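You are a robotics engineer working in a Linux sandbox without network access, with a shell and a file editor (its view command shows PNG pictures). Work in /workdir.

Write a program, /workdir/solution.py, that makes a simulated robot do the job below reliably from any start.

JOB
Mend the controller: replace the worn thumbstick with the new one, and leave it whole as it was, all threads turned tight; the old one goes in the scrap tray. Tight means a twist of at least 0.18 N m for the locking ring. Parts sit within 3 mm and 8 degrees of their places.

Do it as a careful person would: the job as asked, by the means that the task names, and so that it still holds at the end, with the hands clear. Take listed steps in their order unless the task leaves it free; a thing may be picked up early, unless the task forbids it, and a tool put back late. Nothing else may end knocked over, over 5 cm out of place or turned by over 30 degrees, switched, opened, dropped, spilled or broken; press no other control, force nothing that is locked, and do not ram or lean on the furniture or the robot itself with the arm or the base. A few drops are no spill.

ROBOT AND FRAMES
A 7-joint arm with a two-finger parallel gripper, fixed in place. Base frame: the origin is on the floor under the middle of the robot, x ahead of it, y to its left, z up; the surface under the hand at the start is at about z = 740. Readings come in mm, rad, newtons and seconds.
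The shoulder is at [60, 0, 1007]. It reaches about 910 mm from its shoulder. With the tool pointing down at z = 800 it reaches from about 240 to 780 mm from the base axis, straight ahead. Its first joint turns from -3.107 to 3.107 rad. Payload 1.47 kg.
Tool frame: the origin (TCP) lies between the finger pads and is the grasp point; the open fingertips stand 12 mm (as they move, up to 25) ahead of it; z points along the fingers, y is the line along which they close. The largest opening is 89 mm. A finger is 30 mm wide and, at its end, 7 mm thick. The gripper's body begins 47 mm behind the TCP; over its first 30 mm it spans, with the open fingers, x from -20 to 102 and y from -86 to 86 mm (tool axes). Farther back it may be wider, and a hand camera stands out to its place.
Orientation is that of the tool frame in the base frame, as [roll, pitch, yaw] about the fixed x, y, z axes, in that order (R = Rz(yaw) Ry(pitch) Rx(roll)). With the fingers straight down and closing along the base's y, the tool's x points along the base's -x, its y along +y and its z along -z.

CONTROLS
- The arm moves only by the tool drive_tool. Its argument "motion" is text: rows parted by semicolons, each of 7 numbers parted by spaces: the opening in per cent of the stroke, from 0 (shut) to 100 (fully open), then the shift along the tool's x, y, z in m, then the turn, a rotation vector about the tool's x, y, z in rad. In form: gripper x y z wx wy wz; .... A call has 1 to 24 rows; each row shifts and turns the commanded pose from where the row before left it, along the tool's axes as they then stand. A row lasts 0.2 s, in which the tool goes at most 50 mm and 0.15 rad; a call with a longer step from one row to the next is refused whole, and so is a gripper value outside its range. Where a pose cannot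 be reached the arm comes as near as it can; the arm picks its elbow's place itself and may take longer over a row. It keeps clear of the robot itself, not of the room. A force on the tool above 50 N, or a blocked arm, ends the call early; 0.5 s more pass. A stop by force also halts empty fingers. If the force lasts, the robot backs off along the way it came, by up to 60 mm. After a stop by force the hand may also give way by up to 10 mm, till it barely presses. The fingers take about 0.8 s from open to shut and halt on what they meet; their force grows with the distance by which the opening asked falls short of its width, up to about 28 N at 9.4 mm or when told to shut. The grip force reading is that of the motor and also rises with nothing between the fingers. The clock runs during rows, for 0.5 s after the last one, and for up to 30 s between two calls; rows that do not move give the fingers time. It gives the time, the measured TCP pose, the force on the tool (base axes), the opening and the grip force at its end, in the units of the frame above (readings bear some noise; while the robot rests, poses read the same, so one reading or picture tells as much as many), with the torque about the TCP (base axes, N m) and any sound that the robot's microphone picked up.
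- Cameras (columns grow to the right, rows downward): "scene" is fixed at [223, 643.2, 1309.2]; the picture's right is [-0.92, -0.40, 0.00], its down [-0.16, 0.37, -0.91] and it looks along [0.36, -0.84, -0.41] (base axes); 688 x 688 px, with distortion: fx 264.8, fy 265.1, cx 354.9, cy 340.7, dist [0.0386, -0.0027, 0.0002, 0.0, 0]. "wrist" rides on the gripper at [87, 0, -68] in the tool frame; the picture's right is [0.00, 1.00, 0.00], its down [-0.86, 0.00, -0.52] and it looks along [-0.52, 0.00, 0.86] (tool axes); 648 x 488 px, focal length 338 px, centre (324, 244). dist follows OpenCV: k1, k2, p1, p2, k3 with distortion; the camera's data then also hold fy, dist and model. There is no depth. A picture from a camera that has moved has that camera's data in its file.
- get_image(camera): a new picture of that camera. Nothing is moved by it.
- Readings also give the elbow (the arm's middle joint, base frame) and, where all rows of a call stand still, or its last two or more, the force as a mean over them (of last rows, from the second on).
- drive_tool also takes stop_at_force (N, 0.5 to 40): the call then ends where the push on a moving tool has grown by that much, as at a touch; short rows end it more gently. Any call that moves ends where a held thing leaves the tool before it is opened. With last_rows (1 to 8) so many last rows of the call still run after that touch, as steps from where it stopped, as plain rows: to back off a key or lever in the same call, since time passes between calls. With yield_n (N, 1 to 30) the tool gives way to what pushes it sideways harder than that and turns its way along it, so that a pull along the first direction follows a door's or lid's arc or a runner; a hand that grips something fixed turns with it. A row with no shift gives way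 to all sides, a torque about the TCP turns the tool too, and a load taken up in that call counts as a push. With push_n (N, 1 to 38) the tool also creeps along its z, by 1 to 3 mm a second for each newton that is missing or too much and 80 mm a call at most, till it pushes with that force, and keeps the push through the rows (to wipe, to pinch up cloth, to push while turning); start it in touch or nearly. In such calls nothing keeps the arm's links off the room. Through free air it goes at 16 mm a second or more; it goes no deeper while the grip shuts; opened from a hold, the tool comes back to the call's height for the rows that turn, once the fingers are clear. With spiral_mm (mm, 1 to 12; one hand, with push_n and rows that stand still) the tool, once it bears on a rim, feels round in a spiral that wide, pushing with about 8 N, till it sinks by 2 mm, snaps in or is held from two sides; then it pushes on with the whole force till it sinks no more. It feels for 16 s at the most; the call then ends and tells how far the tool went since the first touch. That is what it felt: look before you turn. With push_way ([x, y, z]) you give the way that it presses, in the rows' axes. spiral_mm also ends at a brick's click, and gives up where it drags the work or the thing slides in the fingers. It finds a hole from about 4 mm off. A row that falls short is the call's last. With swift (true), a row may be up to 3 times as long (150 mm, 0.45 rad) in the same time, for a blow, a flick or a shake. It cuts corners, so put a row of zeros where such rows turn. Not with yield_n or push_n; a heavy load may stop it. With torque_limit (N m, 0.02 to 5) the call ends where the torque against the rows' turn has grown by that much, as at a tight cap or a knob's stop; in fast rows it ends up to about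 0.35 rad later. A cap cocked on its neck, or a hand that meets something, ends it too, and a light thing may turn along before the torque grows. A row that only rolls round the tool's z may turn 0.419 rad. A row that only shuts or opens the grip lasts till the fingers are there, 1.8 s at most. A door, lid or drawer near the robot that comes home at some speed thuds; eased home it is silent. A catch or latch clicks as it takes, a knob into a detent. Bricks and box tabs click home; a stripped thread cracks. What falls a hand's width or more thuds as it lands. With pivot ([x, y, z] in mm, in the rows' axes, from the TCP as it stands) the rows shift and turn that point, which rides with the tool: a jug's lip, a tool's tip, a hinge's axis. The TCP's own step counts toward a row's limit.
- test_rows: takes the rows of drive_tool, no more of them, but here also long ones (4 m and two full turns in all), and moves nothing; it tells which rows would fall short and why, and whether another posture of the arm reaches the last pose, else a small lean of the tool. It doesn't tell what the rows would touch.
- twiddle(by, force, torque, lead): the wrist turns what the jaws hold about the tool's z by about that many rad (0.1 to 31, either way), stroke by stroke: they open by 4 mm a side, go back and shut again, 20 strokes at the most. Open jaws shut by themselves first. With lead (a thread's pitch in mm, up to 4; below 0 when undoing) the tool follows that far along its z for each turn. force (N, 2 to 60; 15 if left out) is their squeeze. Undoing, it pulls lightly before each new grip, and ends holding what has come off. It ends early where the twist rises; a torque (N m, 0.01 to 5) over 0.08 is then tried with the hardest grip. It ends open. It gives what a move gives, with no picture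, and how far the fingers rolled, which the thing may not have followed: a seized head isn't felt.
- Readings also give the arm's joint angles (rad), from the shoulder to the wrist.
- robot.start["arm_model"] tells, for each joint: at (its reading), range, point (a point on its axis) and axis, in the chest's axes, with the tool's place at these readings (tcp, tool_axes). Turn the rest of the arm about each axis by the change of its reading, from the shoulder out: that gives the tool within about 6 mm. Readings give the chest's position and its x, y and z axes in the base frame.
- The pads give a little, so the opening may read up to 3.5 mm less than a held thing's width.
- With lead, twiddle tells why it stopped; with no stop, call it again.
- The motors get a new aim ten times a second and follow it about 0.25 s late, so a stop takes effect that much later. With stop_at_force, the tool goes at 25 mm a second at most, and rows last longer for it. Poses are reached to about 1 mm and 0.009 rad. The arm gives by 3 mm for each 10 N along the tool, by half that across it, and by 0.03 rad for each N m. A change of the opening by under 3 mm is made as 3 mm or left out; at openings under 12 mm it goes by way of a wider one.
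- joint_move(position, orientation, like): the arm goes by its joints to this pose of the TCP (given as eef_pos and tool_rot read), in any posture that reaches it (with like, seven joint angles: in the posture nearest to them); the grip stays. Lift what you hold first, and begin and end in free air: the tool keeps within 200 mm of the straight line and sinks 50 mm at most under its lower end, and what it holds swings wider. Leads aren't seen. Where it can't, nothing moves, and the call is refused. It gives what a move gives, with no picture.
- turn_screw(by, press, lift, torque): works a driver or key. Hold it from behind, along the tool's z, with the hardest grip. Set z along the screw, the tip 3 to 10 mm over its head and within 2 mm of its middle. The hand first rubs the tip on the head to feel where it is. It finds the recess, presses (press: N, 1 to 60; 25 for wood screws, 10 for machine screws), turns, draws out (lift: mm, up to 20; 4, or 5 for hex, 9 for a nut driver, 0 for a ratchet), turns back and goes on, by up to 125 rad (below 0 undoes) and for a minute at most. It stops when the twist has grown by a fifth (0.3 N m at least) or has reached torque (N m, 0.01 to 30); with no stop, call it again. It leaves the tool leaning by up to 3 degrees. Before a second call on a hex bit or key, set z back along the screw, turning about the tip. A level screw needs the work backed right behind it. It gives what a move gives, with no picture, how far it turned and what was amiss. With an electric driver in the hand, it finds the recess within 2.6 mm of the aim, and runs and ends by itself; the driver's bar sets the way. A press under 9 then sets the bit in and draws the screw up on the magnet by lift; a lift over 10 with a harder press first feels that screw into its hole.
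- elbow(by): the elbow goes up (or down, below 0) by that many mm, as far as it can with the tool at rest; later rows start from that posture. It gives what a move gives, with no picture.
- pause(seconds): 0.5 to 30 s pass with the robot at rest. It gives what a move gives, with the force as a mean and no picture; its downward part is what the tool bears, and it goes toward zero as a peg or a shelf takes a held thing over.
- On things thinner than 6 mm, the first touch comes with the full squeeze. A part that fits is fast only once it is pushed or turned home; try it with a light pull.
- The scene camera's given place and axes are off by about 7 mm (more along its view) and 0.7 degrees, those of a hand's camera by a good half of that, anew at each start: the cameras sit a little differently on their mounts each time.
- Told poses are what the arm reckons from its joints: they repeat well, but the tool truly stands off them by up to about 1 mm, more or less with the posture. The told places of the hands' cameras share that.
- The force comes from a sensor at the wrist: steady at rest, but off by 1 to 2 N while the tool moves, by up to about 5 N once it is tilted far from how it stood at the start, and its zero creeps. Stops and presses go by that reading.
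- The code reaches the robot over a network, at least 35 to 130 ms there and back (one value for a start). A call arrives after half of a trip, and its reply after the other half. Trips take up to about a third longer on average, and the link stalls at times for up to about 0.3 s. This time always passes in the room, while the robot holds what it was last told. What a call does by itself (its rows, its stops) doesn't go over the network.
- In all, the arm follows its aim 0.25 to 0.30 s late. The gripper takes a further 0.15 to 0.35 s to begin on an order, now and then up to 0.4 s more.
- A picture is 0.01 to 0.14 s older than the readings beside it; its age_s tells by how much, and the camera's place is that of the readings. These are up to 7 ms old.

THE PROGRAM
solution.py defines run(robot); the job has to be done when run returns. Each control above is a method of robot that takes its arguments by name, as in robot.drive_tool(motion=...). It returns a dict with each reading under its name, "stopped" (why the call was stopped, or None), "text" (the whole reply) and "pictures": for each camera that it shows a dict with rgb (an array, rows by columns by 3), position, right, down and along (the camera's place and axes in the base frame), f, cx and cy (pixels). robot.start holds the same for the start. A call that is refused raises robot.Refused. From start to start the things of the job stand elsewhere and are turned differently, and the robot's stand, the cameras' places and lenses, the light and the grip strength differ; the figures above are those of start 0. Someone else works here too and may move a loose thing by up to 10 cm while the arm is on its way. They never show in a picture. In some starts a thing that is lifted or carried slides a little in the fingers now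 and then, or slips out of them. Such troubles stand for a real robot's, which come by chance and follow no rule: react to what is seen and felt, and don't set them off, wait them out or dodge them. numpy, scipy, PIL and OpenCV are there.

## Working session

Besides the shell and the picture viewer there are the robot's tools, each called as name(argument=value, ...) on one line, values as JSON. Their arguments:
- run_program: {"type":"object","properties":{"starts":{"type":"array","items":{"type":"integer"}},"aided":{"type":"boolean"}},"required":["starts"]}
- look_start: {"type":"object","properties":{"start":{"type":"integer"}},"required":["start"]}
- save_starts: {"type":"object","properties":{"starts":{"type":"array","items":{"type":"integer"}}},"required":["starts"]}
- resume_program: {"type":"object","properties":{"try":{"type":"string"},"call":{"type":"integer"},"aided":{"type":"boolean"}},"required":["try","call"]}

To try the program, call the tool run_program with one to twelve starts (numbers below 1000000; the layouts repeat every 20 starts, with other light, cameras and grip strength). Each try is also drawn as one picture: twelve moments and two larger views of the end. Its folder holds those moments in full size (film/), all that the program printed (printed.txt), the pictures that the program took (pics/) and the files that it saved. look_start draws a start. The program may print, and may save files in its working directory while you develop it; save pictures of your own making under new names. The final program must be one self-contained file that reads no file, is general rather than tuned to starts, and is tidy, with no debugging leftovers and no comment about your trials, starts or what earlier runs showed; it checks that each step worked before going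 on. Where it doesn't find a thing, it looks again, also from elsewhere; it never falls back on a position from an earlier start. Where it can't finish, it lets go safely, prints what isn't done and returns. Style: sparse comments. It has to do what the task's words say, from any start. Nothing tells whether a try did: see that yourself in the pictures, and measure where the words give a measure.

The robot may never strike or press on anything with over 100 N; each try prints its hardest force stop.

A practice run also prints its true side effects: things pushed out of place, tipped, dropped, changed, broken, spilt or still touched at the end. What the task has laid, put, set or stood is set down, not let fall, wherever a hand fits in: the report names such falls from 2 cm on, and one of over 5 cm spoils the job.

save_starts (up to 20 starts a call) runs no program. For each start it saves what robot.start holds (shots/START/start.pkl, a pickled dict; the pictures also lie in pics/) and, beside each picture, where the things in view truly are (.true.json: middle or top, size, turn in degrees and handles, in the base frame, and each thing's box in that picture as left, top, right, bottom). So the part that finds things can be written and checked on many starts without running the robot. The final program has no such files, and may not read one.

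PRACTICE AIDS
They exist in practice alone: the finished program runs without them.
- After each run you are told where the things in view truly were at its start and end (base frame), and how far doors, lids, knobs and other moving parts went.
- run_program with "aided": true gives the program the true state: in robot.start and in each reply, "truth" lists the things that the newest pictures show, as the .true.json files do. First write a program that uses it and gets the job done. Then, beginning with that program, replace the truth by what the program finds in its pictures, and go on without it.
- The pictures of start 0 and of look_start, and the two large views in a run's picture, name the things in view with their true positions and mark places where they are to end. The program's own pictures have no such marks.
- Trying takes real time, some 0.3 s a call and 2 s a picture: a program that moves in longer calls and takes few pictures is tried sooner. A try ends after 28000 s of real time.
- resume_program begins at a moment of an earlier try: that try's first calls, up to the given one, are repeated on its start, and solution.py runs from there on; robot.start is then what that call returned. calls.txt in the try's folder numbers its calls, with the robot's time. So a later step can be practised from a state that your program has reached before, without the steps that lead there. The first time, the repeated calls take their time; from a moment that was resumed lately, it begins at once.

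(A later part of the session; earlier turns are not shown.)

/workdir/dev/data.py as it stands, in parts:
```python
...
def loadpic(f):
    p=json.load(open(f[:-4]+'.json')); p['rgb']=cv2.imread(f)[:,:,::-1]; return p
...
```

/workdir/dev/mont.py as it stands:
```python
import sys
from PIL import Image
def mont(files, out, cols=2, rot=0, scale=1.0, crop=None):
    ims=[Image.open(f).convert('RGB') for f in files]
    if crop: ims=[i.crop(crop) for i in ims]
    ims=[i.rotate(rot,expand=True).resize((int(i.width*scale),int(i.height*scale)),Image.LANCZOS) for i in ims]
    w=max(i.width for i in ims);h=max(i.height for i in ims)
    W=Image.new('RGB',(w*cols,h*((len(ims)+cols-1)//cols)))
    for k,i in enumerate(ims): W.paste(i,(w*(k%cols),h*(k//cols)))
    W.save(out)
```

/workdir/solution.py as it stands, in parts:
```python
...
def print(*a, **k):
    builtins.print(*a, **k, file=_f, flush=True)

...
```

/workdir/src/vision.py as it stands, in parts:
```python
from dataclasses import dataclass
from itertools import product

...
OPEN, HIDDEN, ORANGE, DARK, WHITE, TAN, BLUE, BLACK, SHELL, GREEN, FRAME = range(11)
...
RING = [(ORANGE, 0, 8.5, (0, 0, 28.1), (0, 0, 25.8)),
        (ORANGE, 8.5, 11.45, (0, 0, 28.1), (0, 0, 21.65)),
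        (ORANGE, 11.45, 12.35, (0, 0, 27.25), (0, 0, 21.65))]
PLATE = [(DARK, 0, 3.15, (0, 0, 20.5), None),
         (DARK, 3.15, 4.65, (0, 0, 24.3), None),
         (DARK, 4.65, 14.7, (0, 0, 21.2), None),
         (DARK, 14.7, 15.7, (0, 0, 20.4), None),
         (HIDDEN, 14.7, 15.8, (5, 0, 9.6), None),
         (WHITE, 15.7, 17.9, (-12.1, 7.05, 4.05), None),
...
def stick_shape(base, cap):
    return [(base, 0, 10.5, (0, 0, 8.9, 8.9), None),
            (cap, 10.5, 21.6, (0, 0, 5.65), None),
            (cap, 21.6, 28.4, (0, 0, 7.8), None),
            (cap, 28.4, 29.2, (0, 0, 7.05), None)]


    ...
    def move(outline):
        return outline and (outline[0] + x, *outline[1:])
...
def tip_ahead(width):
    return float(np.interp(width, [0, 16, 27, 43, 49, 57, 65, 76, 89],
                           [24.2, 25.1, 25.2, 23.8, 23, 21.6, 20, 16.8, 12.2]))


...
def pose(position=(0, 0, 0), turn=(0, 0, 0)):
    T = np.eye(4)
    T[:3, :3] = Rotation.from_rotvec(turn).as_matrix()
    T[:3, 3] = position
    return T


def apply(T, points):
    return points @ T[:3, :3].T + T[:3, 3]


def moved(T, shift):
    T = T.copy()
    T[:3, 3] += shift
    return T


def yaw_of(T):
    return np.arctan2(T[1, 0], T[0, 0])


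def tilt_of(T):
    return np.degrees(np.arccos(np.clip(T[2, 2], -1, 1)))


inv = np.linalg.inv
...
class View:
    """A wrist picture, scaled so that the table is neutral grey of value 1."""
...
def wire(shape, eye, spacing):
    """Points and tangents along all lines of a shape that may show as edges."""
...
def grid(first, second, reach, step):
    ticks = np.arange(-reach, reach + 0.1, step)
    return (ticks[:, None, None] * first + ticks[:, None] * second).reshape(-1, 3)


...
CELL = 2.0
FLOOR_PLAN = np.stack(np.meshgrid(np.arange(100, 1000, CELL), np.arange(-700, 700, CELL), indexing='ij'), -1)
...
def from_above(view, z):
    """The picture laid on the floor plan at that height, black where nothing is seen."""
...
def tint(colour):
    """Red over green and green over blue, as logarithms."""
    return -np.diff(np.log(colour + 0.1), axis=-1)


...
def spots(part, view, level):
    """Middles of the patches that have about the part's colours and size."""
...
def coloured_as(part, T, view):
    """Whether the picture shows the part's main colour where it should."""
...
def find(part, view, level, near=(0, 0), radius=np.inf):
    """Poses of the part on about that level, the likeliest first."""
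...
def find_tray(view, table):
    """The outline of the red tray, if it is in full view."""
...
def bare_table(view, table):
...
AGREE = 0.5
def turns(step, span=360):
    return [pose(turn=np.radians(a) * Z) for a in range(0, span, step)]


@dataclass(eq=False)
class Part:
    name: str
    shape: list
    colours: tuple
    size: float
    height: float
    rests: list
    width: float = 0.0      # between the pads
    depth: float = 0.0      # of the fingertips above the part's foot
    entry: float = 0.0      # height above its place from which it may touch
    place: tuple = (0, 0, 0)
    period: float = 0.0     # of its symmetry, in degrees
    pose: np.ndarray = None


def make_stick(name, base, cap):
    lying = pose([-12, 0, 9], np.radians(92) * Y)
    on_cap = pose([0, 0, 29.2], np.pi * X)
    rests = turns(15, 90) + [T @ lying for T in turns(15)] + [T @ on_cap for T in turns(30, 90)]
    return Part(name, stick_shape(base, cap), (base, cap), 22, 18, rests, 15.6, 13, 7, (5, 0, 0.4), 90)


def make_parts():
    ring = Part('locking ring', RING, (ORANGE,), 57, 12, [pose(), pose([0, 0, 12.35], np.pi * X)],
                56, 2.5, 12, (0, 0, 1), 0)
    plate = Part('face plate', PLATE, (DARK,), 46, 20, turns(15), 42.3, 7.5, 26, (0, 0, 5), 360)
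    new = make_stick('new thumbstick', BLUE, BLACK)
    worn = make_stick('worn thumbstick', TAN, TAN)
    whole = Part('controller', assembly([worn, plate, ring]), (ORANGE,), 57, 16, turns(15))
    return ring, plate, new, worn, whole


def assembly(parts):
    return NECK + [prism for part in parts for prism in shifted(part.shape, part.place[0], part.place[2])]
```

```bash
cd /workdir; python3 - <<'EOF'
s=open('src/vision.py').read()
a=s.index('@dataclass'); b=s.index('def assembly')
s=s[:a]+'''@dataclass(eq=False)
class Part:
    name: str
    shape: list
    colours: tuple
    size: float
    height: float
    rests: list                 # the ways in which it can lie on a level
    width: float = 0.0          # between the pads
    waist: float = 0.0          # height at which it is gripped
    bite: float = 0.0           # how far the fingertips reach past the waist
    entry: float = 0.0          # height over its place from which it may touch
    place: tuple = (0, 0, 0)    # on the controller, from the middle of the circuit board
    period: float = 0.0         # of its symmetry; 0 if it is round
    pose: np.ndarray = None


def make_stick(name, base, cap):
    lying = pose([-12, 0, 9], np.radians(92) * Y)
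    on_cap = pose([0, 0, 29.2], np.pi * X)
    rests = turns(15, 90) + [T @ lying for T in turns(15)] + [T @ on_cap for T in turns(30, 90)]
    return Part(name, stick_shape(base, cap), (base, cap), 22, 18, rests,
                width=15.6, waist=25, bite=11.5, entry=7, place=(5, 0, 0.4), period=np.pi / 2)


def make_parts():
    ring = Part('locking ring', RING, (ORANGE,), 57, 12, [pose(), pose([0, 0, 12.35], np.pi * X)],
                width=56, waist=6, bite=3.3, entry=12, place=(0, 0, 1))
    plate = Part('face plate', PLATE, (DARK,), 46, 20, turns(15),
                 width=42.3, waist=11, bite=3.8, entry=26, place=(0, 0, 5), period=2 * np.pi)
    new = make_stick('new thumbstick', BLUE, BLACK)
    worn = make_stick('worn thumbstick', TAN, TAN)
    whole = Part('controller', assembly([worn, plate, ring]), (ORANGE,), 57, 16, turns(15))
    return ring, plate, new, worn, whole


'''+s[b:]
open('src/vision.py','w').write(s)
EOF
cat > src/job.py <<'EOF'


# ---------------------------------------------------------------- the arm

SHOULDER = np.array([60.0, 0.0])
UPRIGHT_REACH = 708


class Stuck(Exception):
    pass


class Dropped(Exception):
    pass


def wrap(angle, period=2 * np.pi):
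    return (angle + period / 2) % period - period / 2 if period else 0.0


def bearing(point):
    return np.arctan2(point[1] - SHOULDER[1], point[0] - SHOULDER[0])


def hand(position, heading, lean=0.0):
    """A tool pose with the fingers down and the camera on the heading's side, raised by the lean."""
    return pose(position, heading * Z) @ pose(turn=np.pi * X) @ pose(turn=lean * Y)


def heading_of(tool):
    """Counted so that going from one heading to another never winds the wrist past its stop."""
    ahead = bearing(tool[:3, 3])
    return ahead + wrap(np.arctan2(tool[0, 1], -tool[1, 1]) - ahead)


def turn_between(A, B):
    return Rotation.from_matrix(A[:3, :3].T @ B[:3, :3]).as_rotvec()


def distance(A, B):
    return np.linalg.norm(A[:3, 3] - B[:3, 3])


class Arm:
    def __init__(self, robot):
        self.robot, self.opening, self.holding = robot, 100.0, False
        self.read(robot.start)
        self.aim = self.tool

    def read(self, reply):
        self.tool = pose(reply['eef_pos'], Rotation.from_euler('xyz', reply['tool_rot']).as_rotvec())
        self.width, self.twist = reply['gripper_width'], reply['ft_torque'][2]
        self.force = np.array(reply.get('mean force', reply['ft_force']))

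    def drive(self, rows, **options):
        motion = '; '.join(' '.join(f'{v:.4f}' for v in (self.opening, *row)) for row in rows)
        reply = self.robot.drive_tool(motion=motion, **options)
        self.read(reply)
        if reply['stopped'] or 'push_n' in options:
            self.aim = self.tool
        if self.holding and self.width < 8:
            self.holding = False
            raise Dropped
        if reply['stopped'] and not options:
            raise Stuck('the arm was stopped on its way')
        return bool(reply['stopped'])

    def go(self, goal, step=30.0, turn=0.135, rest=0, **options):
        """Moves in a straight line; tells whether one of the given stops ended the move."""
        start, rows = self.aim, []
        swing = heading_of(goal) - heading_of(start)
        lean = turn_between(pose(turn=swing * Z) @ start, goal)
        count = int(max(distance(start, goal) / step, (abs(swing) + np.linalg.norm(lean)) / turn)) + 1
        for share in np.arange(1, count + 1) / count:
            T = pose(turn=share * swing * Z) @ start @ pose(turn=share * lean)
            T[:3, 3] = start[:3, 3] + share * (goal[:3, 3] - start[:3, 3])
            row = np.round([*apply(inv(self.aim), T[:3, 3]) / 1000, *turn_between(self.aim, T)], 4)
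            self.aim = self.aim @ pose(1000 * row[:3], row[3:])
            rows.append(row)
        rows += [np.zeros(6)] * rest
        return any(self.drive(rows[i:i + 24], **options) for i in range(0, len(rows), 24))

    def creep(self, goal, force=3.5, step=1.5):
        """Goes on from where the tool truly is, which takes out the joints' play; tells whether it touched."""
        self.aim = self.tool
        return self.go(goal, step=step, stop_at_force=force)

    def set_width(self, width):
        self.opening = min(100.0, width / 0.888)

    def grip(self, width):
        self.set_width(width)
        self.holding = False
        self.drive([np.zeros(6)])

    def wiggle(self, radius):
        """Circles while pressing lightly."""
        angles = np.linspace(0, 4 * np.pi, 23)
        path = np.vstack([[0, 0], radius * np.c_[np.cos(angles), np.sin(angles)], [0, 0]])
        self.drive([[*step / 1000, 0, 0, 0, 0] for step in np.diff(np.round(path, 1), axis=0)], push_n=4)

    def unfold(self, goal):
        ahead = bearing(goal[:3, 3])
        try:
            self.read(self.robot.joint_move(
                position=goal[:3, 3].tolist(), orientation=Rotation.from_matrix(goal[:3, :3]).as_euler('xyz').tolist(),
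                like=[float(ahead), 0.3, 0.0, 1.5, 0.0, 1.2, float(ahead - heading_of(goal))]))
            self.aim = goal if distance(self.tool, goal) < 3 else self.tool
        except self.robot.Refused:
            self.go(goal)


# ---------------------------------------------------------------- the job

BOARD_HEIGHT = 30.0
PITCH = 2.0
STROKE = np.radians([-50, 70])
TIGHT = 0.33
BACK = pose([0, 0, -50])


class Job:
    def __init__(self, robot):
        self.robot, self.arm = robot, Arm(robot)
        self.ring, self.plate, self.new, self.worn, self.whole = make_parts()
        self.stack = [self.worn, self.plate, self.ring]
        self.table, self.heading = 740.0, np.pi / 2
        self.mount, self.grey = np.eye(4), None
        self.seat = self.tray = self.held = self.in_hand = None
        self.bare = np.zeros(FLOOR_PLAN.shape[:2], bool)

    # ------------------------------------------------------------ looking

    def look(self):
        picture = self.robot.get_image(camera='wrist')['pictures']['wrist']
        if self.grey is None:
            self.grey = np.median(picture['rgb'][:300, 100:-100].reshape(-1, 3), 0).astype(np.float32)
        return View(picture, self.arm.tool, self.arm.width, self.grey, self.mount)

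    def travel(self, goal):
        """Goes to a pose by way of a height at which hand and load clear everything."""
        def raised(T):
            return moved(T, Z * max(0.0, self.table + 112 - T[2, 3]))

        for T in (raised(self.arm.aim), raised(goal), goal):
            if distance(T, self.arm.aim) > 0.5 or np.linalg.norm(turn_between(T, self.arm.aim)) > 0.01:
                self.arm.go(T)

    def lookout(self, angle, radius=540):
        position = SHOULDER + radius * np.array([np.cos(angle), np.sin(angle)])
        return hand([*position, self.table + 290], angle + np.radians(85))

    def tour(self, first=None):
        """Pictures of the whole table from high up, beginning near the given point."""
        angles = np.radians([48, 36, 22, 6, -10, -26, -42, 62])
        if first is not None:
            angles = sorted(angles, key=lambda a: abs(a - bearing(first) - 0.1))
        for radius in (540, 430):
            for angle in angles:
                self.travel(self.lookout(angle, radius))
                yield self.look()

    def survey(self):
        self.arm.unfold(self.lookout(np.radians(48)))
        levels = {self.whole: self.table + BOARD_HEIGHT, self.new: self.table + 4}
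        sightings = {part: [] for part in levels}
        for view in self.tour():
            self.bare |= bare_table(view, self.table)
            for part, level in levels.items():
                if part.pose is None:
                    part.pose = seen_before(find(part, view, level), sightings[part])
            if self.tray is None:
                self.tray = find_tray(view, self.table)
            missing = [part.name for part in levels if part.pose is None] + ['scrap tray'] * (self.tray is None)
            if not missing:
                break
        else:
            raise Stuck('could not find the ' + ' or the '.join(missing))
        self.seat = self.whole.pose
        aside = bearing(self.seat[:3, 3]) + np.radians(80)
        self.heading = aside + wrap(yaw_of(self.seat) - aside, np.pi / 2)

    def touch_table(self):
        self.arm.set_width(0)
        tool = hand([*self.free_spot(), self.table + tip_ahead(0)], self.heading)
        self.travel(moved(tool, 22 * Z))
        if not self.arm.creep(moved(tool, -14 * Z), 2.5):
            raise Stuck('did not feel the table')
        self.table = self.arm.tool[2, 3] - tip_ahead(0)

    def calibrate(self):
        """Finds how the camera truly sits, by looking at the controller from several sides."""
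        self.arm.set_width(89)
        level, sightings = self.table + BOARD_HEIGHT, []
        for swing, height in ((0, 115), (STROKE[0], 85), (STROKE[1], 85), (0, 80)):
            self.travel(hand([*self.seat[:2, 3], level + height], self.heading + swing))
            view = self.look()
            found = find(self.whole, view, self.seat[2, 3], self.seat[:3, 3], 60)
            if found:
                self.seat = found[0][1]
                sightings.append((view, self.seat))
        if len(sightings) < 3:
            raise Stuck('could not see the controller from close by')
        self.mount, self.seat, error = calibrate(self.whole.shape, sightings, level)
        if error > 0.8:
            raise Stuck('the views of the controller do not agree')

    def see_controller(self, view):
        """Updates the controller's pose, as it has some play in its cradle."""
        quality, T = best_fit(assembly(self.stack), [self.seat], view, grid(X, Y, 4, 1),
                              [2, 2, 0.1, 0.001, 0.001, 0.03])
        if quality > AGREE:
            self.seat = pose([*T[:2, 3], self.seat[2, 3]], yaw_of(T) * Z)
        return quality > AGREE

    def see(self, part, view, radius):
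        """Updates the part's pose if it shows within that radius of where it was."""
        if part in self.stack:
            seen = self.see_controller(view)
            part.pose = self.seat @ pose(part.place)
            return seen
        view.screens.append((assembly(self.stack), self.seat))
        quality, T = best_fit(part.shape, [part.pose], view, grid(X, Y, 4, 1), [3, 3, 0.7, 0.02, 0.02, 0.1])
        if quality < 0.75:
            found = [f for level in self.levels(part.pose) for f in find(part, view, level, part.pose[:3, 3], radius)]
            quality, T = max([(quality, T)] + found, key=lambda f: f[0])
        if quality > AGREE and coloured_as(part, T, view):
            part.pose = T
            return True
        return False

    def levels(self, T):
        return self.table + np.array([1, 17, 33] if distance(T, self.seat) < 200 else [1])

    def hunt(self, part):
        """Looks for a part that is not where it was: first all round that place, then everywhere."""
        def nearby():
            for swing in (0, 1.0, -0.8):
                self.travel(hand([*within(part.pose[:2, 3], 640), self.table + 190], self.heading + swing))
                yield self.look()

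        self.arm.set_width(89)
        sightings = []
        for view in chain(nearby(), self.tour(part.pose[:3, 3])):
            T = seen_before([f for level in self.levels(part.pose) for f in find(part, view, level)], sightings)
            if T is not None:
                part.pose = T
                return
        raise Stuck(f'could not find the {part.name}')

    def see_in_hand(self, view):
        """Updates the pose of the held part in the hand."""
        part, spread = self.held, [3, 3, 3, 0.05, 0.05, 0.05]
        x, _, z = view.tool[:3, :3].T
        quality, T = best_fit(part.shape, [view.tool @ self.in_hand], view, grid(x, z, 2, 1), spread)
        if quality < 0.75:
            waist = apply(self.in_hand, part.waist * Z)
            swung = [view.tool @ pose(waist, a * Y) @ moved(self.in_hand, -waist) for a in np.linspace(-0.9, 0.9, 13)]
            quality, T = max((quality, T), best_fit(part.shape, swung, view, grid(x, z, 18, 1.5), spread, 5),
                             key=lambda f: f[0])
        if quality > AGREE:
            self.in_hand = inv(view.tool) @ T
        view.screens.append((part.shape, view.tool @ self.in_hand))
        return quality > AGREE

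    def see_tray(self):
        def over_tray():
            self.travel(hand([*self.tray.mean(0), self.table + 155], self.heading) @ pose(-25 * X))
            yield self.look()

        for _ in range(3):
            for number, view in enumerate(chain(over_tray(), self.tour(self.tray.mean(0)))):
                outline = find_tray(view, self.table)
                if outline is not None:
                    self.tray = outline
                    if number == 0:
                        return view
                    break
        raise Stuck('could not find the scrap tray')

    def free_spot(self):
        """Bare table near the controller, on the robot's side of it."""
        free = self.bare.copy()
        for part in (self.ring, self.plate, self.new, self.worn):
            if part.pose is not None and part is not self.held:
                free &= np.linalg.norm(FLOOR_PLAN - part.pose[:2, 3], axis=-1) > part.size / 2
        free &= np.linalg.norm(FLOOR_PLAN - self.tray.mean(0), axis=-1) > 65
        room = CELL * cv2.distanceTransform(free.astype(np.uint8), cv2.DIST_L2, 5)
        reach = np.linalg.norm(FLOOR_PLAN - SHOULDER, axis=-1)
        limit = min(600, np.linalg.norm(self.seat[:2, 3] - SHOULDER) - 50)
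        cost = np.linalg.norm(FLOOR_PLAN - self.seat[:2, 3], axis=-1) + 10 * np.maximum(0, 70 - room)
        cost[(reach < 340) | (reach > limit) | (room < 45)] = np.inf
        if np.isinf(cost.min()):
            raise Stuck('found no free place on the table')
        return FLOOR_PLAN.reshape(-1, 2)[cost.argmin()]

    # ------------------------------------------------------------ taking and putting

    def grip_pose(self, part, swing=0.0):
        T, lean, bite = part.pose, 0.0, part.bite
        waist = apply(T, Z * (part.waist if tilt_of(T) < 135 else 5))
        ahead = bearing(waist)
        heading = self.heading + np.clip(wrap(yaw_of(T) - yaw_of(self.seat), part.period), -0.9, 1.1) + swing
        if 12 < tilt_of(T) < 168:
            heading, bite = ahead + wrap(np.arctan2(T[1, 2], T[0, 2]) + 2 * swing - ahead), min(bite, 6)
        elif np.linalg.norm(waist[:2] - SHOULDER) > UPRIGHT_REACH:
            heading, lean, bite = ahead, np.radians(30), min(bite, 5)
        tool = hand(waist, np.clip(heading, ahead - 2.9, ahead + 2.9), lean) @ pose(Z * bite)
        tool = moved(tool, Z * max(0.0, self.table + 1.5 + 12 * np.sin(lean) - tool[2, 3]))
        return tool @ pose(-Z * tip_ahead(part.width))

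    def pick(self, part):
        arm, blocked = self.arm, 0
        for _ in range(8):
            swing = (0, np.pi / 2, -np.pi / 2)[blocked % 3]
            arm.set_width(part.width + 16)
            self.travel(self.grip_pose(part, swing) @ BACK)
            if not self.see(part, self.look(), 130):
                if part in self.stack:
                    raise Stuck(f'the {part.name} does not sit as expected')
                self.hunt(part)
                continue
            tool = self.grip_pose(part, swing)
            if distance(tool @ BACK, arm.tool) > 15 or np.linalg.norm(turn_between(tool, arm.tool)) > 0.2:
                continue
            arm.go(tool @ pose(-32 * Z))
            if any(arm.creep(tool @ pose(-gap * Z), 5, 2.5) for gap in (10, 0)):
                blocked += 1
            elif self.close_on(part):
                if part in self.stack:
                    self.stack.remove(part)
                return
            arm.go(arm.aim @ BACK)
        raise Stuck(f'could not take the {part.name}')

    def close_on(self, part):
        arm, before = self.arm, part.pose
        if not self.see(part, self.look(), 25) or distance(part.pose, before) > 4:
            return False
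        arm.grip(0)
        if not -3 < arm.width - part.width < 7:
            arm.grip(part.width + 16)
            return False
        self.hold(part)
        return True

    def hold(self, part):
        self.held, self.in_hand, self.arm.holding = part, inv(self.arm.tool) @ part.pose, True
        self.in_hand[1, 3] -= apply(self.in_hand, part.waist * Z)[1]

    def release(self):
        part, arm = self.held, self.arm
        part.pose, self.held = arm.tool @ self.in_hand, None
        arm.grip(arm.width + 14)
        arm.go(arm.aim @ BACK, step=15)

    def tool_for(self, target):
        """The tool pose that brings the held part to the target, as near the usual heading as it allows."""
        tool = target @ inv(self.in_hand)
        off = wrap(heading_of(tool) - self.heading)
        return target @ pose(turn=Z * (wrap(off, self.held.period) - off)) @ inv(self.in_hand)

    def stance(self, point):
        """The tool pose that stands the held part on the point, as upright as the hand can get it."""
        part, ahead = self.held, bearing(point)
        axis = self.in_hand[:3, 2]
        lean = np.clip(wrap(np.arctan2(axis[0], -axis[2]) - 1.3) + 1.3, -0.35, 1.22)
        if part is self.worn and abs(lean) > 0.6:
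            lean = 0.0
        if abs(lean) > 0.2:
            heading = np.clip(heading_of(self.arm.aim), ahead - 0.7, ahead + 0.7)
        else:
            heading = heading_of(self.tool_for(pose(point, yaw_of(self.seat) * Z)))
            heading = np.clip(self.heading + np.clip(wrap(heading - self.heading), -0.9, 1.1), ahead, ahead + 2.8)
        tool = hand((0, 0, 0), heading, lean)
        body = apply(tool @ self.in_hand, wire(part.shape, X, 3.0)[0])
        return moved(tool, point - np.array([*body.mean(0)[:2], body[:, 2].min()]))

    def set_down(self, point):
        arm = self.arm
        self.travel(moved(self.stance(point), 35 * Z))
        self.see_in_hand(self.look())
        tool = self.stance(point)
        arm.go(moved(tool, 22 * Z))
        if not arm.creep(moved(tool, -16 * Z)):
            raise Stuck(f'felt no support under the {self.held.name}')
        self.release()

    def park(self, part):
        self.set_down(np.array([*self.free_spot(), self.table]))
        return self.see(part, self.look(), 60) and abs(part.pose[2, 3] - self.table) < 14

    def scrap(self, part):
        self.see_tray()
        self.set_down(np.array([*self.tray.mean(0), self.table + 4]))
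        return self.is_scrapped()

    def is_scrapped(self):
        self.arm.set_width(89)
        view = self.see_tray()
        return any(cv2.pointPolygonTest(self.tray, tuple(p), True) > 6 for p in spots(self.worn, view, self.table + 4))

    def well_held(self, tool):
        part = self.held
        x, _, z = apply(self.in_hand, part.waist * Z) + [0, 0, part.bite - tip_ahead(part.width)]
        return abs(x) < 7 and z > -2.5 and tilt_of(tool) > 172 and -1.0 < heading_of(tool) - self.heading < 1.2

    def target(self, part):
        """Where the part comes to rest when put on; the ring rests on the start of its thread."""
        return self.seat @ pose(part.place) @ pose(Z * 2 * PITCH * (part is self.ring))

    def insert(self, part):
        arm = self.arm
        if not self.well_held(self.tool_for(self.target(part))):
            self.park(part)
            return False
        self.travel(hand([*self.target(part)[:2, 3], self.table + 114], self.heading) @ pose(-35 * X))
        view = self.look()
        seen = self.see_in_hand(view)
        if not self.see_controller(view):
            raise Stuck('the controller does not look as expected')
        for radius in (1.0, 1.5, 2.0):
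            tool = self.tool_for(self.target(part))
            if not seen or not self.well_held(tool):
                self.park(part)
                return False
            arm.go(moved(tool, Z * (self.table + 114 - tool[2, 3])))
            arm.go(moved(tool, Z * (part.entry + 9)), step=15)
            seen = self.see_in_hand(self.look())
            if not seen or distance(self.tool_for(self.target(part)), tool) > 1.5:
                continue
            any(arm.creep(moved(tool, Z * gap)) for gap in (part.entry + 2, part.entry / 2 + 2, -3))
            if arm.tool[2, 3] - tool[2, 3] > 1.5:
                arm.wiggle(radius)
            if arm.tool[2, 3] - tool[2, 3] < 1.5:
                break
            arm.go(moved(tool, Z * (part.entry + 9)), step=10)
        else:
            self.park(part)
            return False
        self.release()
        return self.is_seated(part, self.target(part))

    def is_seated(self, part, target):
        view = self.look()
        view.screens.append((assembly([p for p in self.stack if p is not part]), self.seat))
        guess = target @ pose(turn=Z * wrap(yaw_of(part.pose) - yaw_of(target), part.period))
        quality, T = best_fit(part.shape, [moved(guess, Z * z) for z in (0, 3, 6)], view, grid(X, Y, 4, 1),
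                              [2, 2, 3, 0.03, 0.03, 0.05])
        if quality < AGREE:
            return False
        part.pose, off = T, inv(target) @ T
        if np.hypot(*off[:2, 3]) > 2.8 or abs(off[2, 3]) > 2 or tilt_of(off) > 5:
            return False
        if part not in self.stack:
            self.stack.append(part)
        return True

    def handle(self, part, deliver):
        """Takes the part and delivers it, anew if it slips out or does not end up right."""
        for _ in range(7):
            try:
                if self.held is not part:
                    self.pick(part)
                if deliver(part):
                    return
            except Dropped:
                self.note_drop()
        raise Stuck(f'could not put the {part.name} in its place')

    def note_drop(self):
        part, self.held = self.held, None
        part.pose = pose([*apply(self.arm.tool, self.in_hand[:3, 3])[:2], self.table])

    # ------------------------------------------------------------ the thread

    def take_ring(self, swing):
        """Shuts the fingers on the ring where it sits, just clear of the controller's handle."""
        arm = self.arm
        tool = hand([*self.seat[:2, 3], self.seat[2, 3] + 6.6 + tip_ahead(self.ring.width)], self.heading + swing)
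        if distance(arm.aim, tool) > 10:
            arm.set_width(self.ring.width + 14)
            self.travel(moved(tool, 30 * Z))
            if any(arm.creep(moved(tool, Z * gap), 5, 2.5) for gap in (10, 0)):
                raise Stuck('could not reach the locking ring')
            arm.aim = arm.tool
        else:
            arm.grip(self.ring.width + 12)
            arm.go(tool)
        free = arm.force[2], arm.twist
        arm.grip(0)
        if abs(arm.width - self.ring.width) > 3:
            raise Stuck('the fingers missed the locking ring')
        return tool, *free

    def unscrew(self):
        arm, swing = self.arm, STROKE[1] - STROKE[0]
        for stroke in range(1, 16):
            tool, free_force, _ = self.take_ring(STROKE[0])
            tool = tool @ pose(-Z * PITCH * swing / (2 * np.pi), -Z * swing)
            arm.go(tool)
            if stroke < 7:
                continue
            self.ring.pose = self.target(self.ring)
            self.hold(self.ring)
            arm.go(moved(tool, 5 * Z), step=1.5, rest=4)
            if free_force - arm.force[2] < 0.7:
                self.stack.remove(self.ring)
                return
            arm.go(tool, step=1.5)
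            self.held = None
        raise Stuck('the locking ring does not come off')

    def screw_on(self):
        arm, swing = self.arm, STROKE[1] - STROKE[0]
        for _ in range(12):
            tool, _, _ = self.take_ring(STROKE[1])
            tool = tool @ pose(Z * (0.4 + PITCH * swing / (2 * np.pi)), Z * swing)
            if arm.go(tool, turn=0.09, torque_limit=0.15):
                return True
        return False

    def tighten(self):
        """Turns in small steps until the ring resists with enough twist."""
        arm = self.arm
        tool, _, free_twist = self.take_ring(0.5)
        for step in range(1, 50):
            arm.go(tool @ pose(turn=Z * 0.02 * step), rest=2)
            if arm.twist - free_twist >= TIGHT:
                return True
        return False

    def lock(self):
        for _ in range(3):
            self.handle(self.ring, self.insert)
            tight = self.screw_on() and self.tighten()
            self.arm.grip(self.ring.width + 14)
            self.arm.go(self.arm.aim @ BACK, step=15)
            if self.is_seated(self.ring, self.seat @ pose(self.ring.place)) and tight:
                return
            self.unscrew()
            self.handle(self.ring, self.park)
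        raise Stuck('the locking ring does not turn tight')

    # ------------------------------------------------------------ all of it

    def steps(self):
        return [('find everything', self.survey),
                ('feel the table', self.touch_table),
                ('measure the controller', self.calibrate),
                ('unscrew the locking ring', self.unscrew),
                ('lay the locking ring aside', lambda: self.handle(self.ring, self.park)),
                ('take off the face plate', lambda: self.handle(self.plate, self.park)),
                ('scrap the worn thumbstick', lambda: self.handle(self.worn, self.scrap)),
                ('fit the new thumbstick', lambda: self.handle(self.new, self.insert)),
                ('put the face plate back', lambda: self.handle(self.plate, self.insert)),
                ('screw the locking ring tight', self.lock),
                ('check the scrap tray', lambda: self.is_scrapped() or self.handle(self.worn, self.scrap))]

    def withdraw(self):
        """Sets down whatever is held and takes the hand clear."""
        if self.held is not None:
            with suppress(Stuck, Dropped, self.robot.Refused):
                self.park(self.held)
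        with suppress(Stuck, self.robot.Refused):
            self.arm.grip(self.arm.width + 14)
            self.travel(self.lookout(bearing(self.arm.tool[:3, 3]), 450))


def seen_before(found, sightings):
    """The pose that two views agree on, if any; printed pictures of parts shift between views."""
    agreed = [(q + r, T) for q, T in found for r, U in sightings if np.hypot(*(T - U)[:2, 3]) < 14]
    sightings += found
    return max(agreed, key=lambda f: f[0], default=(0, None))[1]


def within(point, radius):
    return SHOULDER + (point - SHOULDER) * min(1.0, radius / np.linalg.norm(point - SHOULDER))


def run(robot):
    job = Job(robot)
    steps = job.steps()
    try:
        while steps:
            steps[0][1]()
            steps.pop(0)
        print('The controller is mended.')
    except (Stuck, Dropped, robot.Refused) as trouble:
        print(f'Stopped: {trouble}. Not done: ' + '; '.join(name for name, _ in steps) + '.')
    job.withdraw()
EOF
sed -i 's/^from itertools import product/from itertools import chain, product/; s/^from dataclasses import dataclass/from contextlib import suppress\nfrom dataclasses import dataclass/' src/vision.py
cat > dev/hooks.py <<'EOF'


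# ==== dev instrumentation
import builtins as _b, json as _json, traceback as _tb, time as _time
np.set_printoptions(precision=2, suppress=True, linewidth=200)
_f = open('log.txt', 'w'); _T = {}; _N = [0]; _meta = []; _job = [None]
def _log(*a): _b.print(*a, file=_f, flush=True)
class _Proxy:
    def __init__(s, r): s._r = r; s.start = r.start; s.Refused = r.Refused
    def __getattr__(s, n):
        def call(**k):
            r = getattr(s._r, n)(**k); _N[0] += 1
            for t in r.get('truth') or []:
                if 'centre' in t: _T[t['name']] = t
            if n == 'get_image':
                j = _job[0]
                _meta.append(dict(call=_N[0], tool=j.arm.tool.tolist(), w=j.arm.width, mount=j.mount.tolist(), table=j.table, seat=None if j.seat is None else j.seat.tolist(), stack=[p.name for p in j.stack],
                                  held=j.held and j.held.name, in_hand=None if j.in_hand is None else j.in_hand.tolist(), poses={p.name: p.pose.tolist() for p in (j.ring, j.plate, j.new, j.worn) if p.pose is not None}, truth=r.get('truth')))
                _json.dump(_meta, open('meta.json', 'w')); _log('   #%d pic' % _N[0], len(_meta) - 1)
            else:
                a = _job[0].arm
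                extra = [l[:160] for l in r['text'].split('\n') if l.split(':')[0] not in ('time','eef_pos','tool_rot','ft_force','ft_torque','gripper_width','grasp_force','joint angles','elbow','chest position','chest axes',"joints allow a turn about the tool's z of", 'mean force') and not l.startswith('truth') and l != r['stopped']]
                _log('   #%d' % _N[0], 't%.0f' % r['time'], r['eef_pos'], r['tool_rot'], 'e', np.round(r['eef_pos'] - a.aim[:3, 3], 1), 'F', r.get('mean force', r['ft_force']), 'T', r['ft_torque'], 'w', r['gripper_width'], *[f'{x}={v}' for x, v in k.items() if x not in ('motion', 'like', 'position', 'orientation')],
                     ('STOP ' + r['stopped'][:70].replace('the force on the tool changed by as much as was ask', 'touch')) if r['stopped'] else '', *['>> ' + e for e in extra])
            return r
        return call
def _err(name, T, period=None):
    t = _T.get(name)
    if t is None or T is None: return ''
    h = {'locking ring': 6.2, 'face plate': 9}.get(name, 14.6)
    return 'ERR %s yaw %.1f tilt %.1f/%s' % (np.round(apply(T, h * Z) - t['centre'], 1), np.degrees(wrap(yaw_of(T) - np.radians(t['yaw'] + 90), np.pi / 2)) if 'ring' not in name else 0, tilt_of(T), t['tilt'])
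_Q = []
_bf = best_fit
def best_fit(*a, **k):
    r = _bf(*a, **k); _Q.append(round(float(r[0]), 2)); return r
def _d(T): return None if T is None else '%s y%.1f t%.1f' % (np.round(T[:3, 3], 1), np.degrees(yaw_of(T)), tilt_of(T))
def _wrapm(name, after=None):
    f = getattr(Job, name)
    def g(s, *a, **k):
        p = [x.name for x in a if isinstance(x, Part)]
        if after is None: _log(name.upper(), *p)
        del _Q[:]
        try: r = f(s, *a, **k)
        except BaseException as e:
            _log('!!', name, *p, type(e).__name__, e); raise
        if after: _log(' ', name, *p, r if isinstance(r, (bool, np.bool_)) else '', _Q[:8], after(s, *a))
        elif r is not None: _log(' =', name, r)
        return r
    setattr(Job, name, g)
for _n in 'pick park scrap insert unscrew screw_on tighten hunt withdraw'.split(): _wrapm(_n)
_wrapm('survey', lambda s: (_d(s.seat), _d(s.new.pose), s.tray.mean(0), np.degrees(s.heading)))
_wrapm('touch_table', lambda s: s.table)
_wrapm('calibrate', lambda s: (_d(s.seat), s.mount[:3, 3], _err('face plate', s.seat @ pose(s.plate.place))))
_wrapm('see_controller', lambda s, v: (_d(s.seat), _T.get('controller body', {}).get('centre'), _T.get('controller body', {}).get('yaw')))
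_wrapm('see', lambda s, p, v, r: (_d(p.pose), _err(p.name, p.pose)))
_wrapm('see_in_hand', lambda s, v: (np.round(apply(s.in_hand, s.held.waist * Z) + [0, 0, s.held.bite - tip_ahead(s.held.width)], 1), np.round(np.degrees(s.in_hand[:2, 2]), 1), _err(s.held.name, v.tool @ s.in_hand)))
_wrapm('is_seated', lambda s, p, t: (_d(inv(t) @ p.pose), _err(p.name, p.pose)))
_wrapm('is_scrapped', lambda s: s.tray.mean(0))
_init = Job.__init__
def _newinit(s, r): _job[0] = s; _init(s, r)
Job.__init__ = _newinit
_run = run
def run(robot):
    t = _time.process_time()
    try: _run(_Proxy(robot))
    except Exception: _log(_tb.format_exc()); _b.print('EXC', _tb.format_exc()[-300:])
    _log('cpu %.0f' % (_time.process_time() - t))
EOF
cat > dev/build.sh <<'EOF'
#!/bin/bash
# build.sh [extra dev files...] ; "final" = no hooks
cd /workdir
if [ "$1" = final ]; then cat src/vision.py src/job.py > solution.py; else cat src/vision.py src/job.py dev/hooks.py "$@" > solution.py; fi
python3 -m py_compile solution.py && wc -l solution.py
EOF
chmod +x dev/build.sh; dev/build.sh
```

```text
1092 solution.py
```

run_program(starts=[0], aided=true)

```text
start 0: the program ran to its end; ended at 70 s after 35 calls; force stops 0; side effects: none; picture: runs/017_start0/film.png
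truly, at the start (base frame, mm): new thumbstick middle [528.0, 260.0, 759.0], turned -98.0 degrees; face plate middle [625.0, 150.0, 784.0], turned -90.0 degrees; locking ring middle [625.0, 150.0, 777.0], turned -90.0 degrees; worn thumbstick middle [630.0, 150.0, 785.0], turned -90.0 degrees; scrap tray top [625.0, -70.0, 744.0], turned -90.0 degrees; scrap tray middle [625.0, -70.0, 752.0], turned -90.0 degrees
truly, at the end (base frame, mm): new thumbstick middle [528.0, 260.0, 759.0], turned -98.0 degrees; face plate middle [625.0, 150.0, 784.0], turned -90.0 degrees; locking ring middle [625.0, 150.0, 777.0], turned -90.0 degrees; worn thumbstick middle [630.0, 150.0, 785.0], turned -90.0 degrees; scrap tray top [625.0, -70.0, 744.0], turned -90.0 degrees; spares tray middle [528.0, 260.0, 746.0], turned -104.0 degrees
Stopped: could not find the new thumbstick. Not done: find everything; feel the table; measure the controller; unscrew the locking ring; lay the locking ring aside; take off the face plate; scrap the worn thumbstick; fit the new thumbstick; put the face plate back; screw the locking ring tight; check the scrap tray.
```

```bash
cd /workdir; wc -l src/*.py; head -12 runs/017_start0/log.txt | cut -c1-200; python3 -c "
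import sys,glob;sys.path.insert(0,'dev')
from mont import mont
f=sorted(glob.glob('runs/017_start0/pics/*wrist.png'))[1:]
mont(f[:4],'tmp/a.png',2)"
```

```text
  591 src/job.py
  434 src/vision.py
 1025 total
   #1 t5 [421.2, 401.8, 1030.0] [-3.14, 0.003, 2.321] e [-39.  672.2  12.8] F [0.1, 0.1, 0.1] T [-0.02, 0.0, 0.0] w 88.8 
   #2 pic 0
   #3 t12 [495.9, 317.9, 1029.4] [3.142, -0.001, 2.117] e [-1.   0.5 -0.6] F [-0.2, 0.0, -0.2] T [0.01, -0.03, 0.01] w 88.8 
   #4 pic 1
   #5 t18 [560.7, 201.9, 1030.6] [3.14, -0.002, 1.866] e [ 0.1 -0.4  0.6] F [0.3, -0.2, -0.2] T [0.03, 0.04, -0.01] w 88.8 
   #6 pic 2
   #7 t21 [597.1, 56.8, 1029.8] [3.141, -0.002, 1.587] e [ 0.1  0.4 -0.2] F [-0.4, 0.4, -0.1] T [-0.05, -0.06, -0.01] w 88.8 
   #8 pic 3
   #9 t24 [591.6, -94.0, 1030.4] [-3.141, -0.004, 1.309] e [-0.2 -0.2  0.4] F [-0.2, 0.2, -0.1] T [-0.04, -0.02, -0.01] w 88.8 
   #10 pic 4
   #11 t26 [545.5, -236.7, 1029.9] [-3.14, -0.002, 1.028] e [ 0.1  0.  -0.1] F [0.0, 0.1, 0.0] T [-0.01, -0.01, -0.01] w 88.8 
   #12 pic 5
```

View /workdir/tmp/a.png

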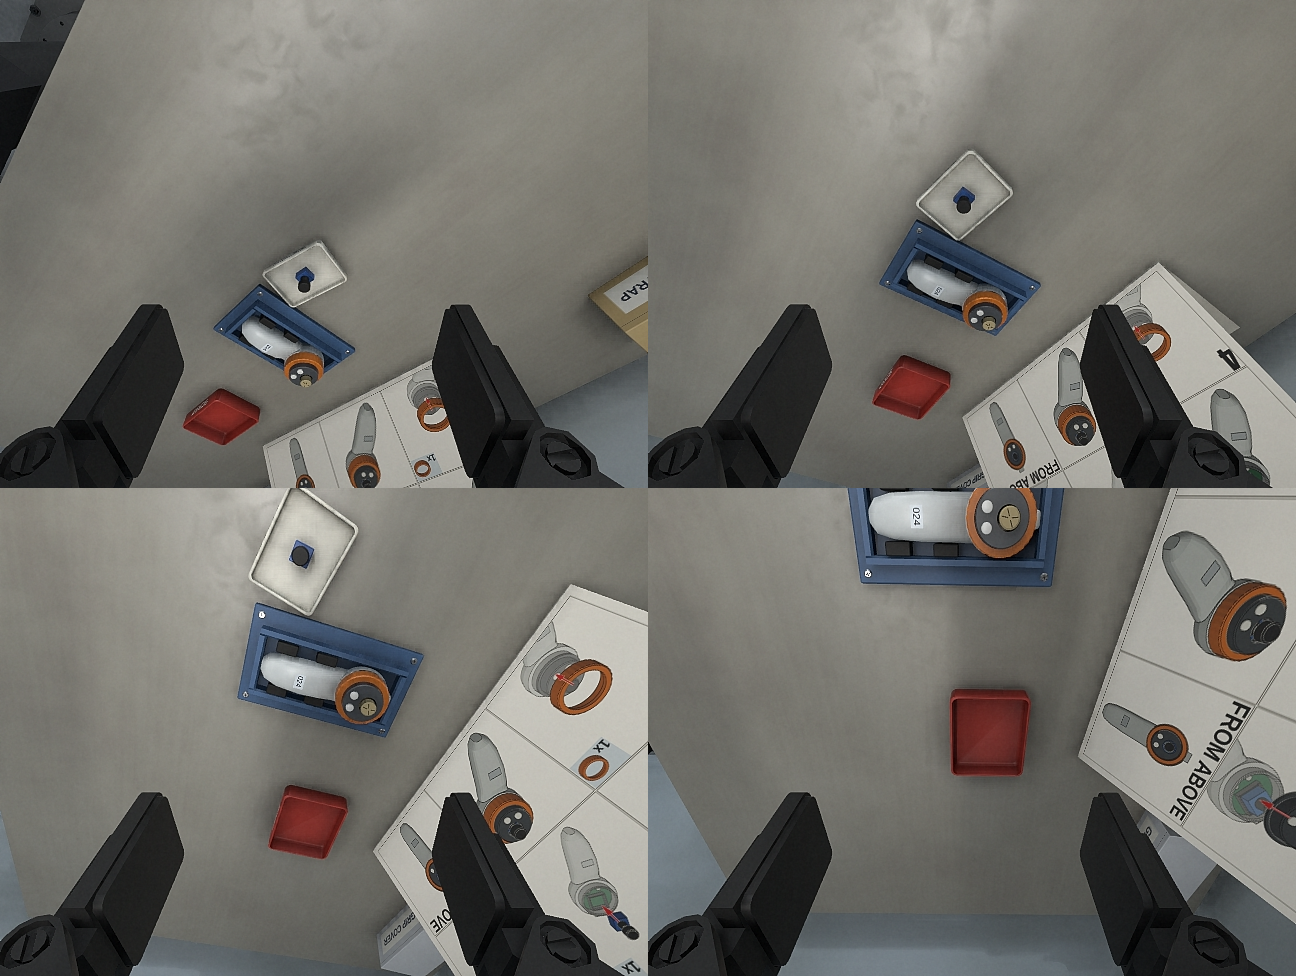

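```bash
cd /workdir/dev; cat > replay.py <<'EOF'
import sys,glob,json,numpy as np,cv2
from data import loadpic,draw,sheet
exec(open('/workdir/src/vision.py').read()+open('/workdir/src/job.py').read())
np.set_printoptions(precision=2,suppress=True,linewidth=180)
class Rep:
    def __init__(s,name):
        s.d='/workdir/runs/'+name; s.meta=json.load(open(s.d+'/meta.json'))
        s.files=sorted(glob.glob(s.d+'/pics/*wrist.png'))[1:]
        s.grey=np.median(loadpic(s.files[0])['rgb'][:300,100:-100].reshape(-1,3),0).astype(np.float32)
    def view(s,i):
        m=s.meta[i]; return View(loadpic(s.files[i]),np.array(m['tool']),m['w'],s.grey,np.array(m['mount']))
    def job(s,i):
        m=s.meta[i]; j=Job.__new__(Job); j.ring,j.plate,j.new,j.worn,j.whole=make_parts(); P={p.name:p for p in (j.ring,j.plate,j.new,j.worn)}
        j.stack=[P[n] for n in m['stack']]; j.table=m['table']; j.seat=m['seat'] and np.array(m['seat']); j.held=P.get(m['held']); j.in_hand=m['in_hand'] and np.array(m['in_hand']); j.heading=np.pi/2
        for n,T in m['poses'].items(): P[n].pose=np.array(T)
        return j
ring,plate,new,worn,whole=make_parts()
EOF
cat > t5.py <<'EOF'
from replay import *
r=Rep('017_start0')
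for i in range(3):
    v=r.view(i); s=np.array(spots(new,v,744)); print(len(s),np.round(s).astype(int).tolist())
    print([(round(q,2),T[:3,3]) for q,T in find(new,v,744,(528,260),30)])
EOF
python3 t5.py
```

```text
52 [[518, 261], [654, 172], [972, -55], [920, -20], [592, -405], [575, 165], [533, 163], [528, 117], [527, 249], [457, -283], [171, 279], [590, -364], [561, -284], [544, -186], [508, -134], [498, -42], [494, -361], [458, -378], [448, -482], [446, 6], [441, 58], [424, 61], [424, -140], [421, -108], [419, -168], [413, -27], [412, -128], [402, 50], [402, -429], [977, 188], [928, 226], [934, 244], [917, 231], [909, 215], [899, 219], [893, 299], [880, 267], [882, 228], [861, 259], [846, 288], [845, 269], [853, 311], [825, 299], [777, 279], [532, -372], [525, -434], [478, -246], [475, -355], [469, -293], [461, -254], [402, -384], [193, 232]]
[(np.float64(1.0), array([523.67, 254.45, 738.32])), (np.float64(1.0), array([523.63, 254.5 , 738.42]))]
47 [[661, 110], [521, 260], [652, 167], [982, 240], [973, 109], [952, -40], [933, -28], [874, -147], [577, 118], [575, 167], [532, 166], [533, 120], [525, 252], [949, 87], [924, 45], [875, 188], [503, -452], [495, -495], [484, -322], [473, -248], [471, -306], [465, -266], [463, -217], [457, -183], [434, -279], [423, -174], [406, -268], [964, 12], [922, 79], [911, 111], [891, 106], [889, 121], [854, 133], [822, 186], [789, 171], [776, 211], [493, -423], [470, -385], [456, -439], [447, -347], [416, -12], [411, -69], [406, -131], [407, -458], [403, -164], [351, -429], [348, -390]]
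[(np.float64(1.0), array([523.04, 255.84, 738.43])), (np.float64(1.0), array([523.04, 255.84, 738.43]))]
34 [[548, 178], [512, 176], [509, 122], [921, 0], [907, 8], [838, 6], [822, 22], [573, 170], [573, 121], [530, 122], [337, -300], [220, -531], [812, 14], [429, -298], [419, -347], [416, -154], [409, -411], [370, -551], [294, -617], [993, -262], [947, -164], [938, -154], [869, -55], [825, 11], [400, -101], [364, -490], [297, -625], [283, -600], [282, -440], [229, -502], [219, -525], [166, -594], [148, -561], [133, -610]]
[]
```

```bash
cd /workdir/dev; cat > t5.py <<'EOF'
from replay import *
r=Rep('017_start0')
v=r.view(2); plan=from_above(v,753)
i,j=int((527-100)/2),int((260+700)/2)
P=plan[i-7:i+8,j-7:j+8]
print((P.mean(-1)*100).astype(int)); print((tint(P)[...,1]*100).astype(int))
EOF
python3 t5.py
```

```text
[[154 149 147 119 132 135 139 138 140 144 144 146 150 155 156]
 [149 143 135  94  60  41  40  54  89 101 116 134 147 151 154]
 [141 132 107  44  43  46  46  47  43  85  95  87 141 145 152]
 [133 131  68  44  46  46  46  47  48  49  94  91 137 140 149]
 [126 122  40  45  45  45  45  46  47  44  82  96 129 137 147]
 [118 109  38  43  44  45  45  45  47  42  70 102 129 136 144]
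 [111 105  35  44  44  45  45  45  47  38  72 109 128 137 144]
 [109 106  43  35  44  45  44  45  37  52  76 122 130 137 140]
 [109 100  48  41  28  33  37  32  51  80  75 130 130 136 142]
 [116 109  90  69  52  38  42  56  70  79  77 134 135 139 147]
 [119 109 105  98  91  82  74  71  81  93 105 134 138 142 148]
 [125 117 111 109 104  91  92 103 115 124 132 135 141 149 151]
 [136 131 127 123 121 120 123 127 128 131 135 143 146 150 152]
 [140 138 136 132 131 129 128 132 137 140 142 146 148 151 152]
 [144 140 140 136 135 136 136 137 140 144 145 147 149 151 152]]
[[ -1  -1  -4 -15 -13  -8  -5  -5  -4  -3  -2  -1  -1  -1  -1]
 [ -1  -1  -8 -29 -31 -20 -10 -16 -22 -22 -17 -11  -2  -1  -1]
 [ -1  -1  -6 -22 -12  -6  -5  -7 -21 -32 -36 -31  -5  -1  -1]
 [  0  -1  -1  -5  -5  -4  -5  -4  -4 -24 -34 -28  -4  -2  -1]
 [ -1  -2  -1  -5  -4  -4  -4  -5  -4 -12 -31 -24  -3  -1  -1]
 [ -1  -1  -1  -4  -4  -5  -6  -5  -5 -11 -32 -20  -2  -2  -1]
 [  0  -2  -7  -5  -4  -4  -5  -5  -4 -18 -35 -15  -1  -1  -2]
 [ -1  -4 -24 -14  -5  -5  -4  -5 -11 -28 -36 -10  -2  -2  -2]
 [ -1  -6 -31 -31 -20 -12 -11 -20 -30 -34 -35  -7  -2  -1  -2]
 [ -1  -3  -9 -15 -19 -23 -26 -31 -35 -36 -29  -5  -1  -1  -2]
 [ -1   0  -1  -1  -3  -4  -7 -10 -13 -14 -11  -3  -1  -1  -1]
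 [ -1  -1  -1   0   0   0   0  -1  -1  -1  -2  -1  -1  -1  -1]
 [ -1  -1  -1  -1  -1  -1  -1  -1  -1  -1  -1  -1  -1  -1  -1]
 [ -1  -1  -1  -1  -1  -1  -2  -1  -1  -1  -1  -1  -1  -1  -1]
 [ -1  -1  -1  -1  -1  -1  -1  -1  -1  -2  -1  -1  -1  -1  -1]]
```

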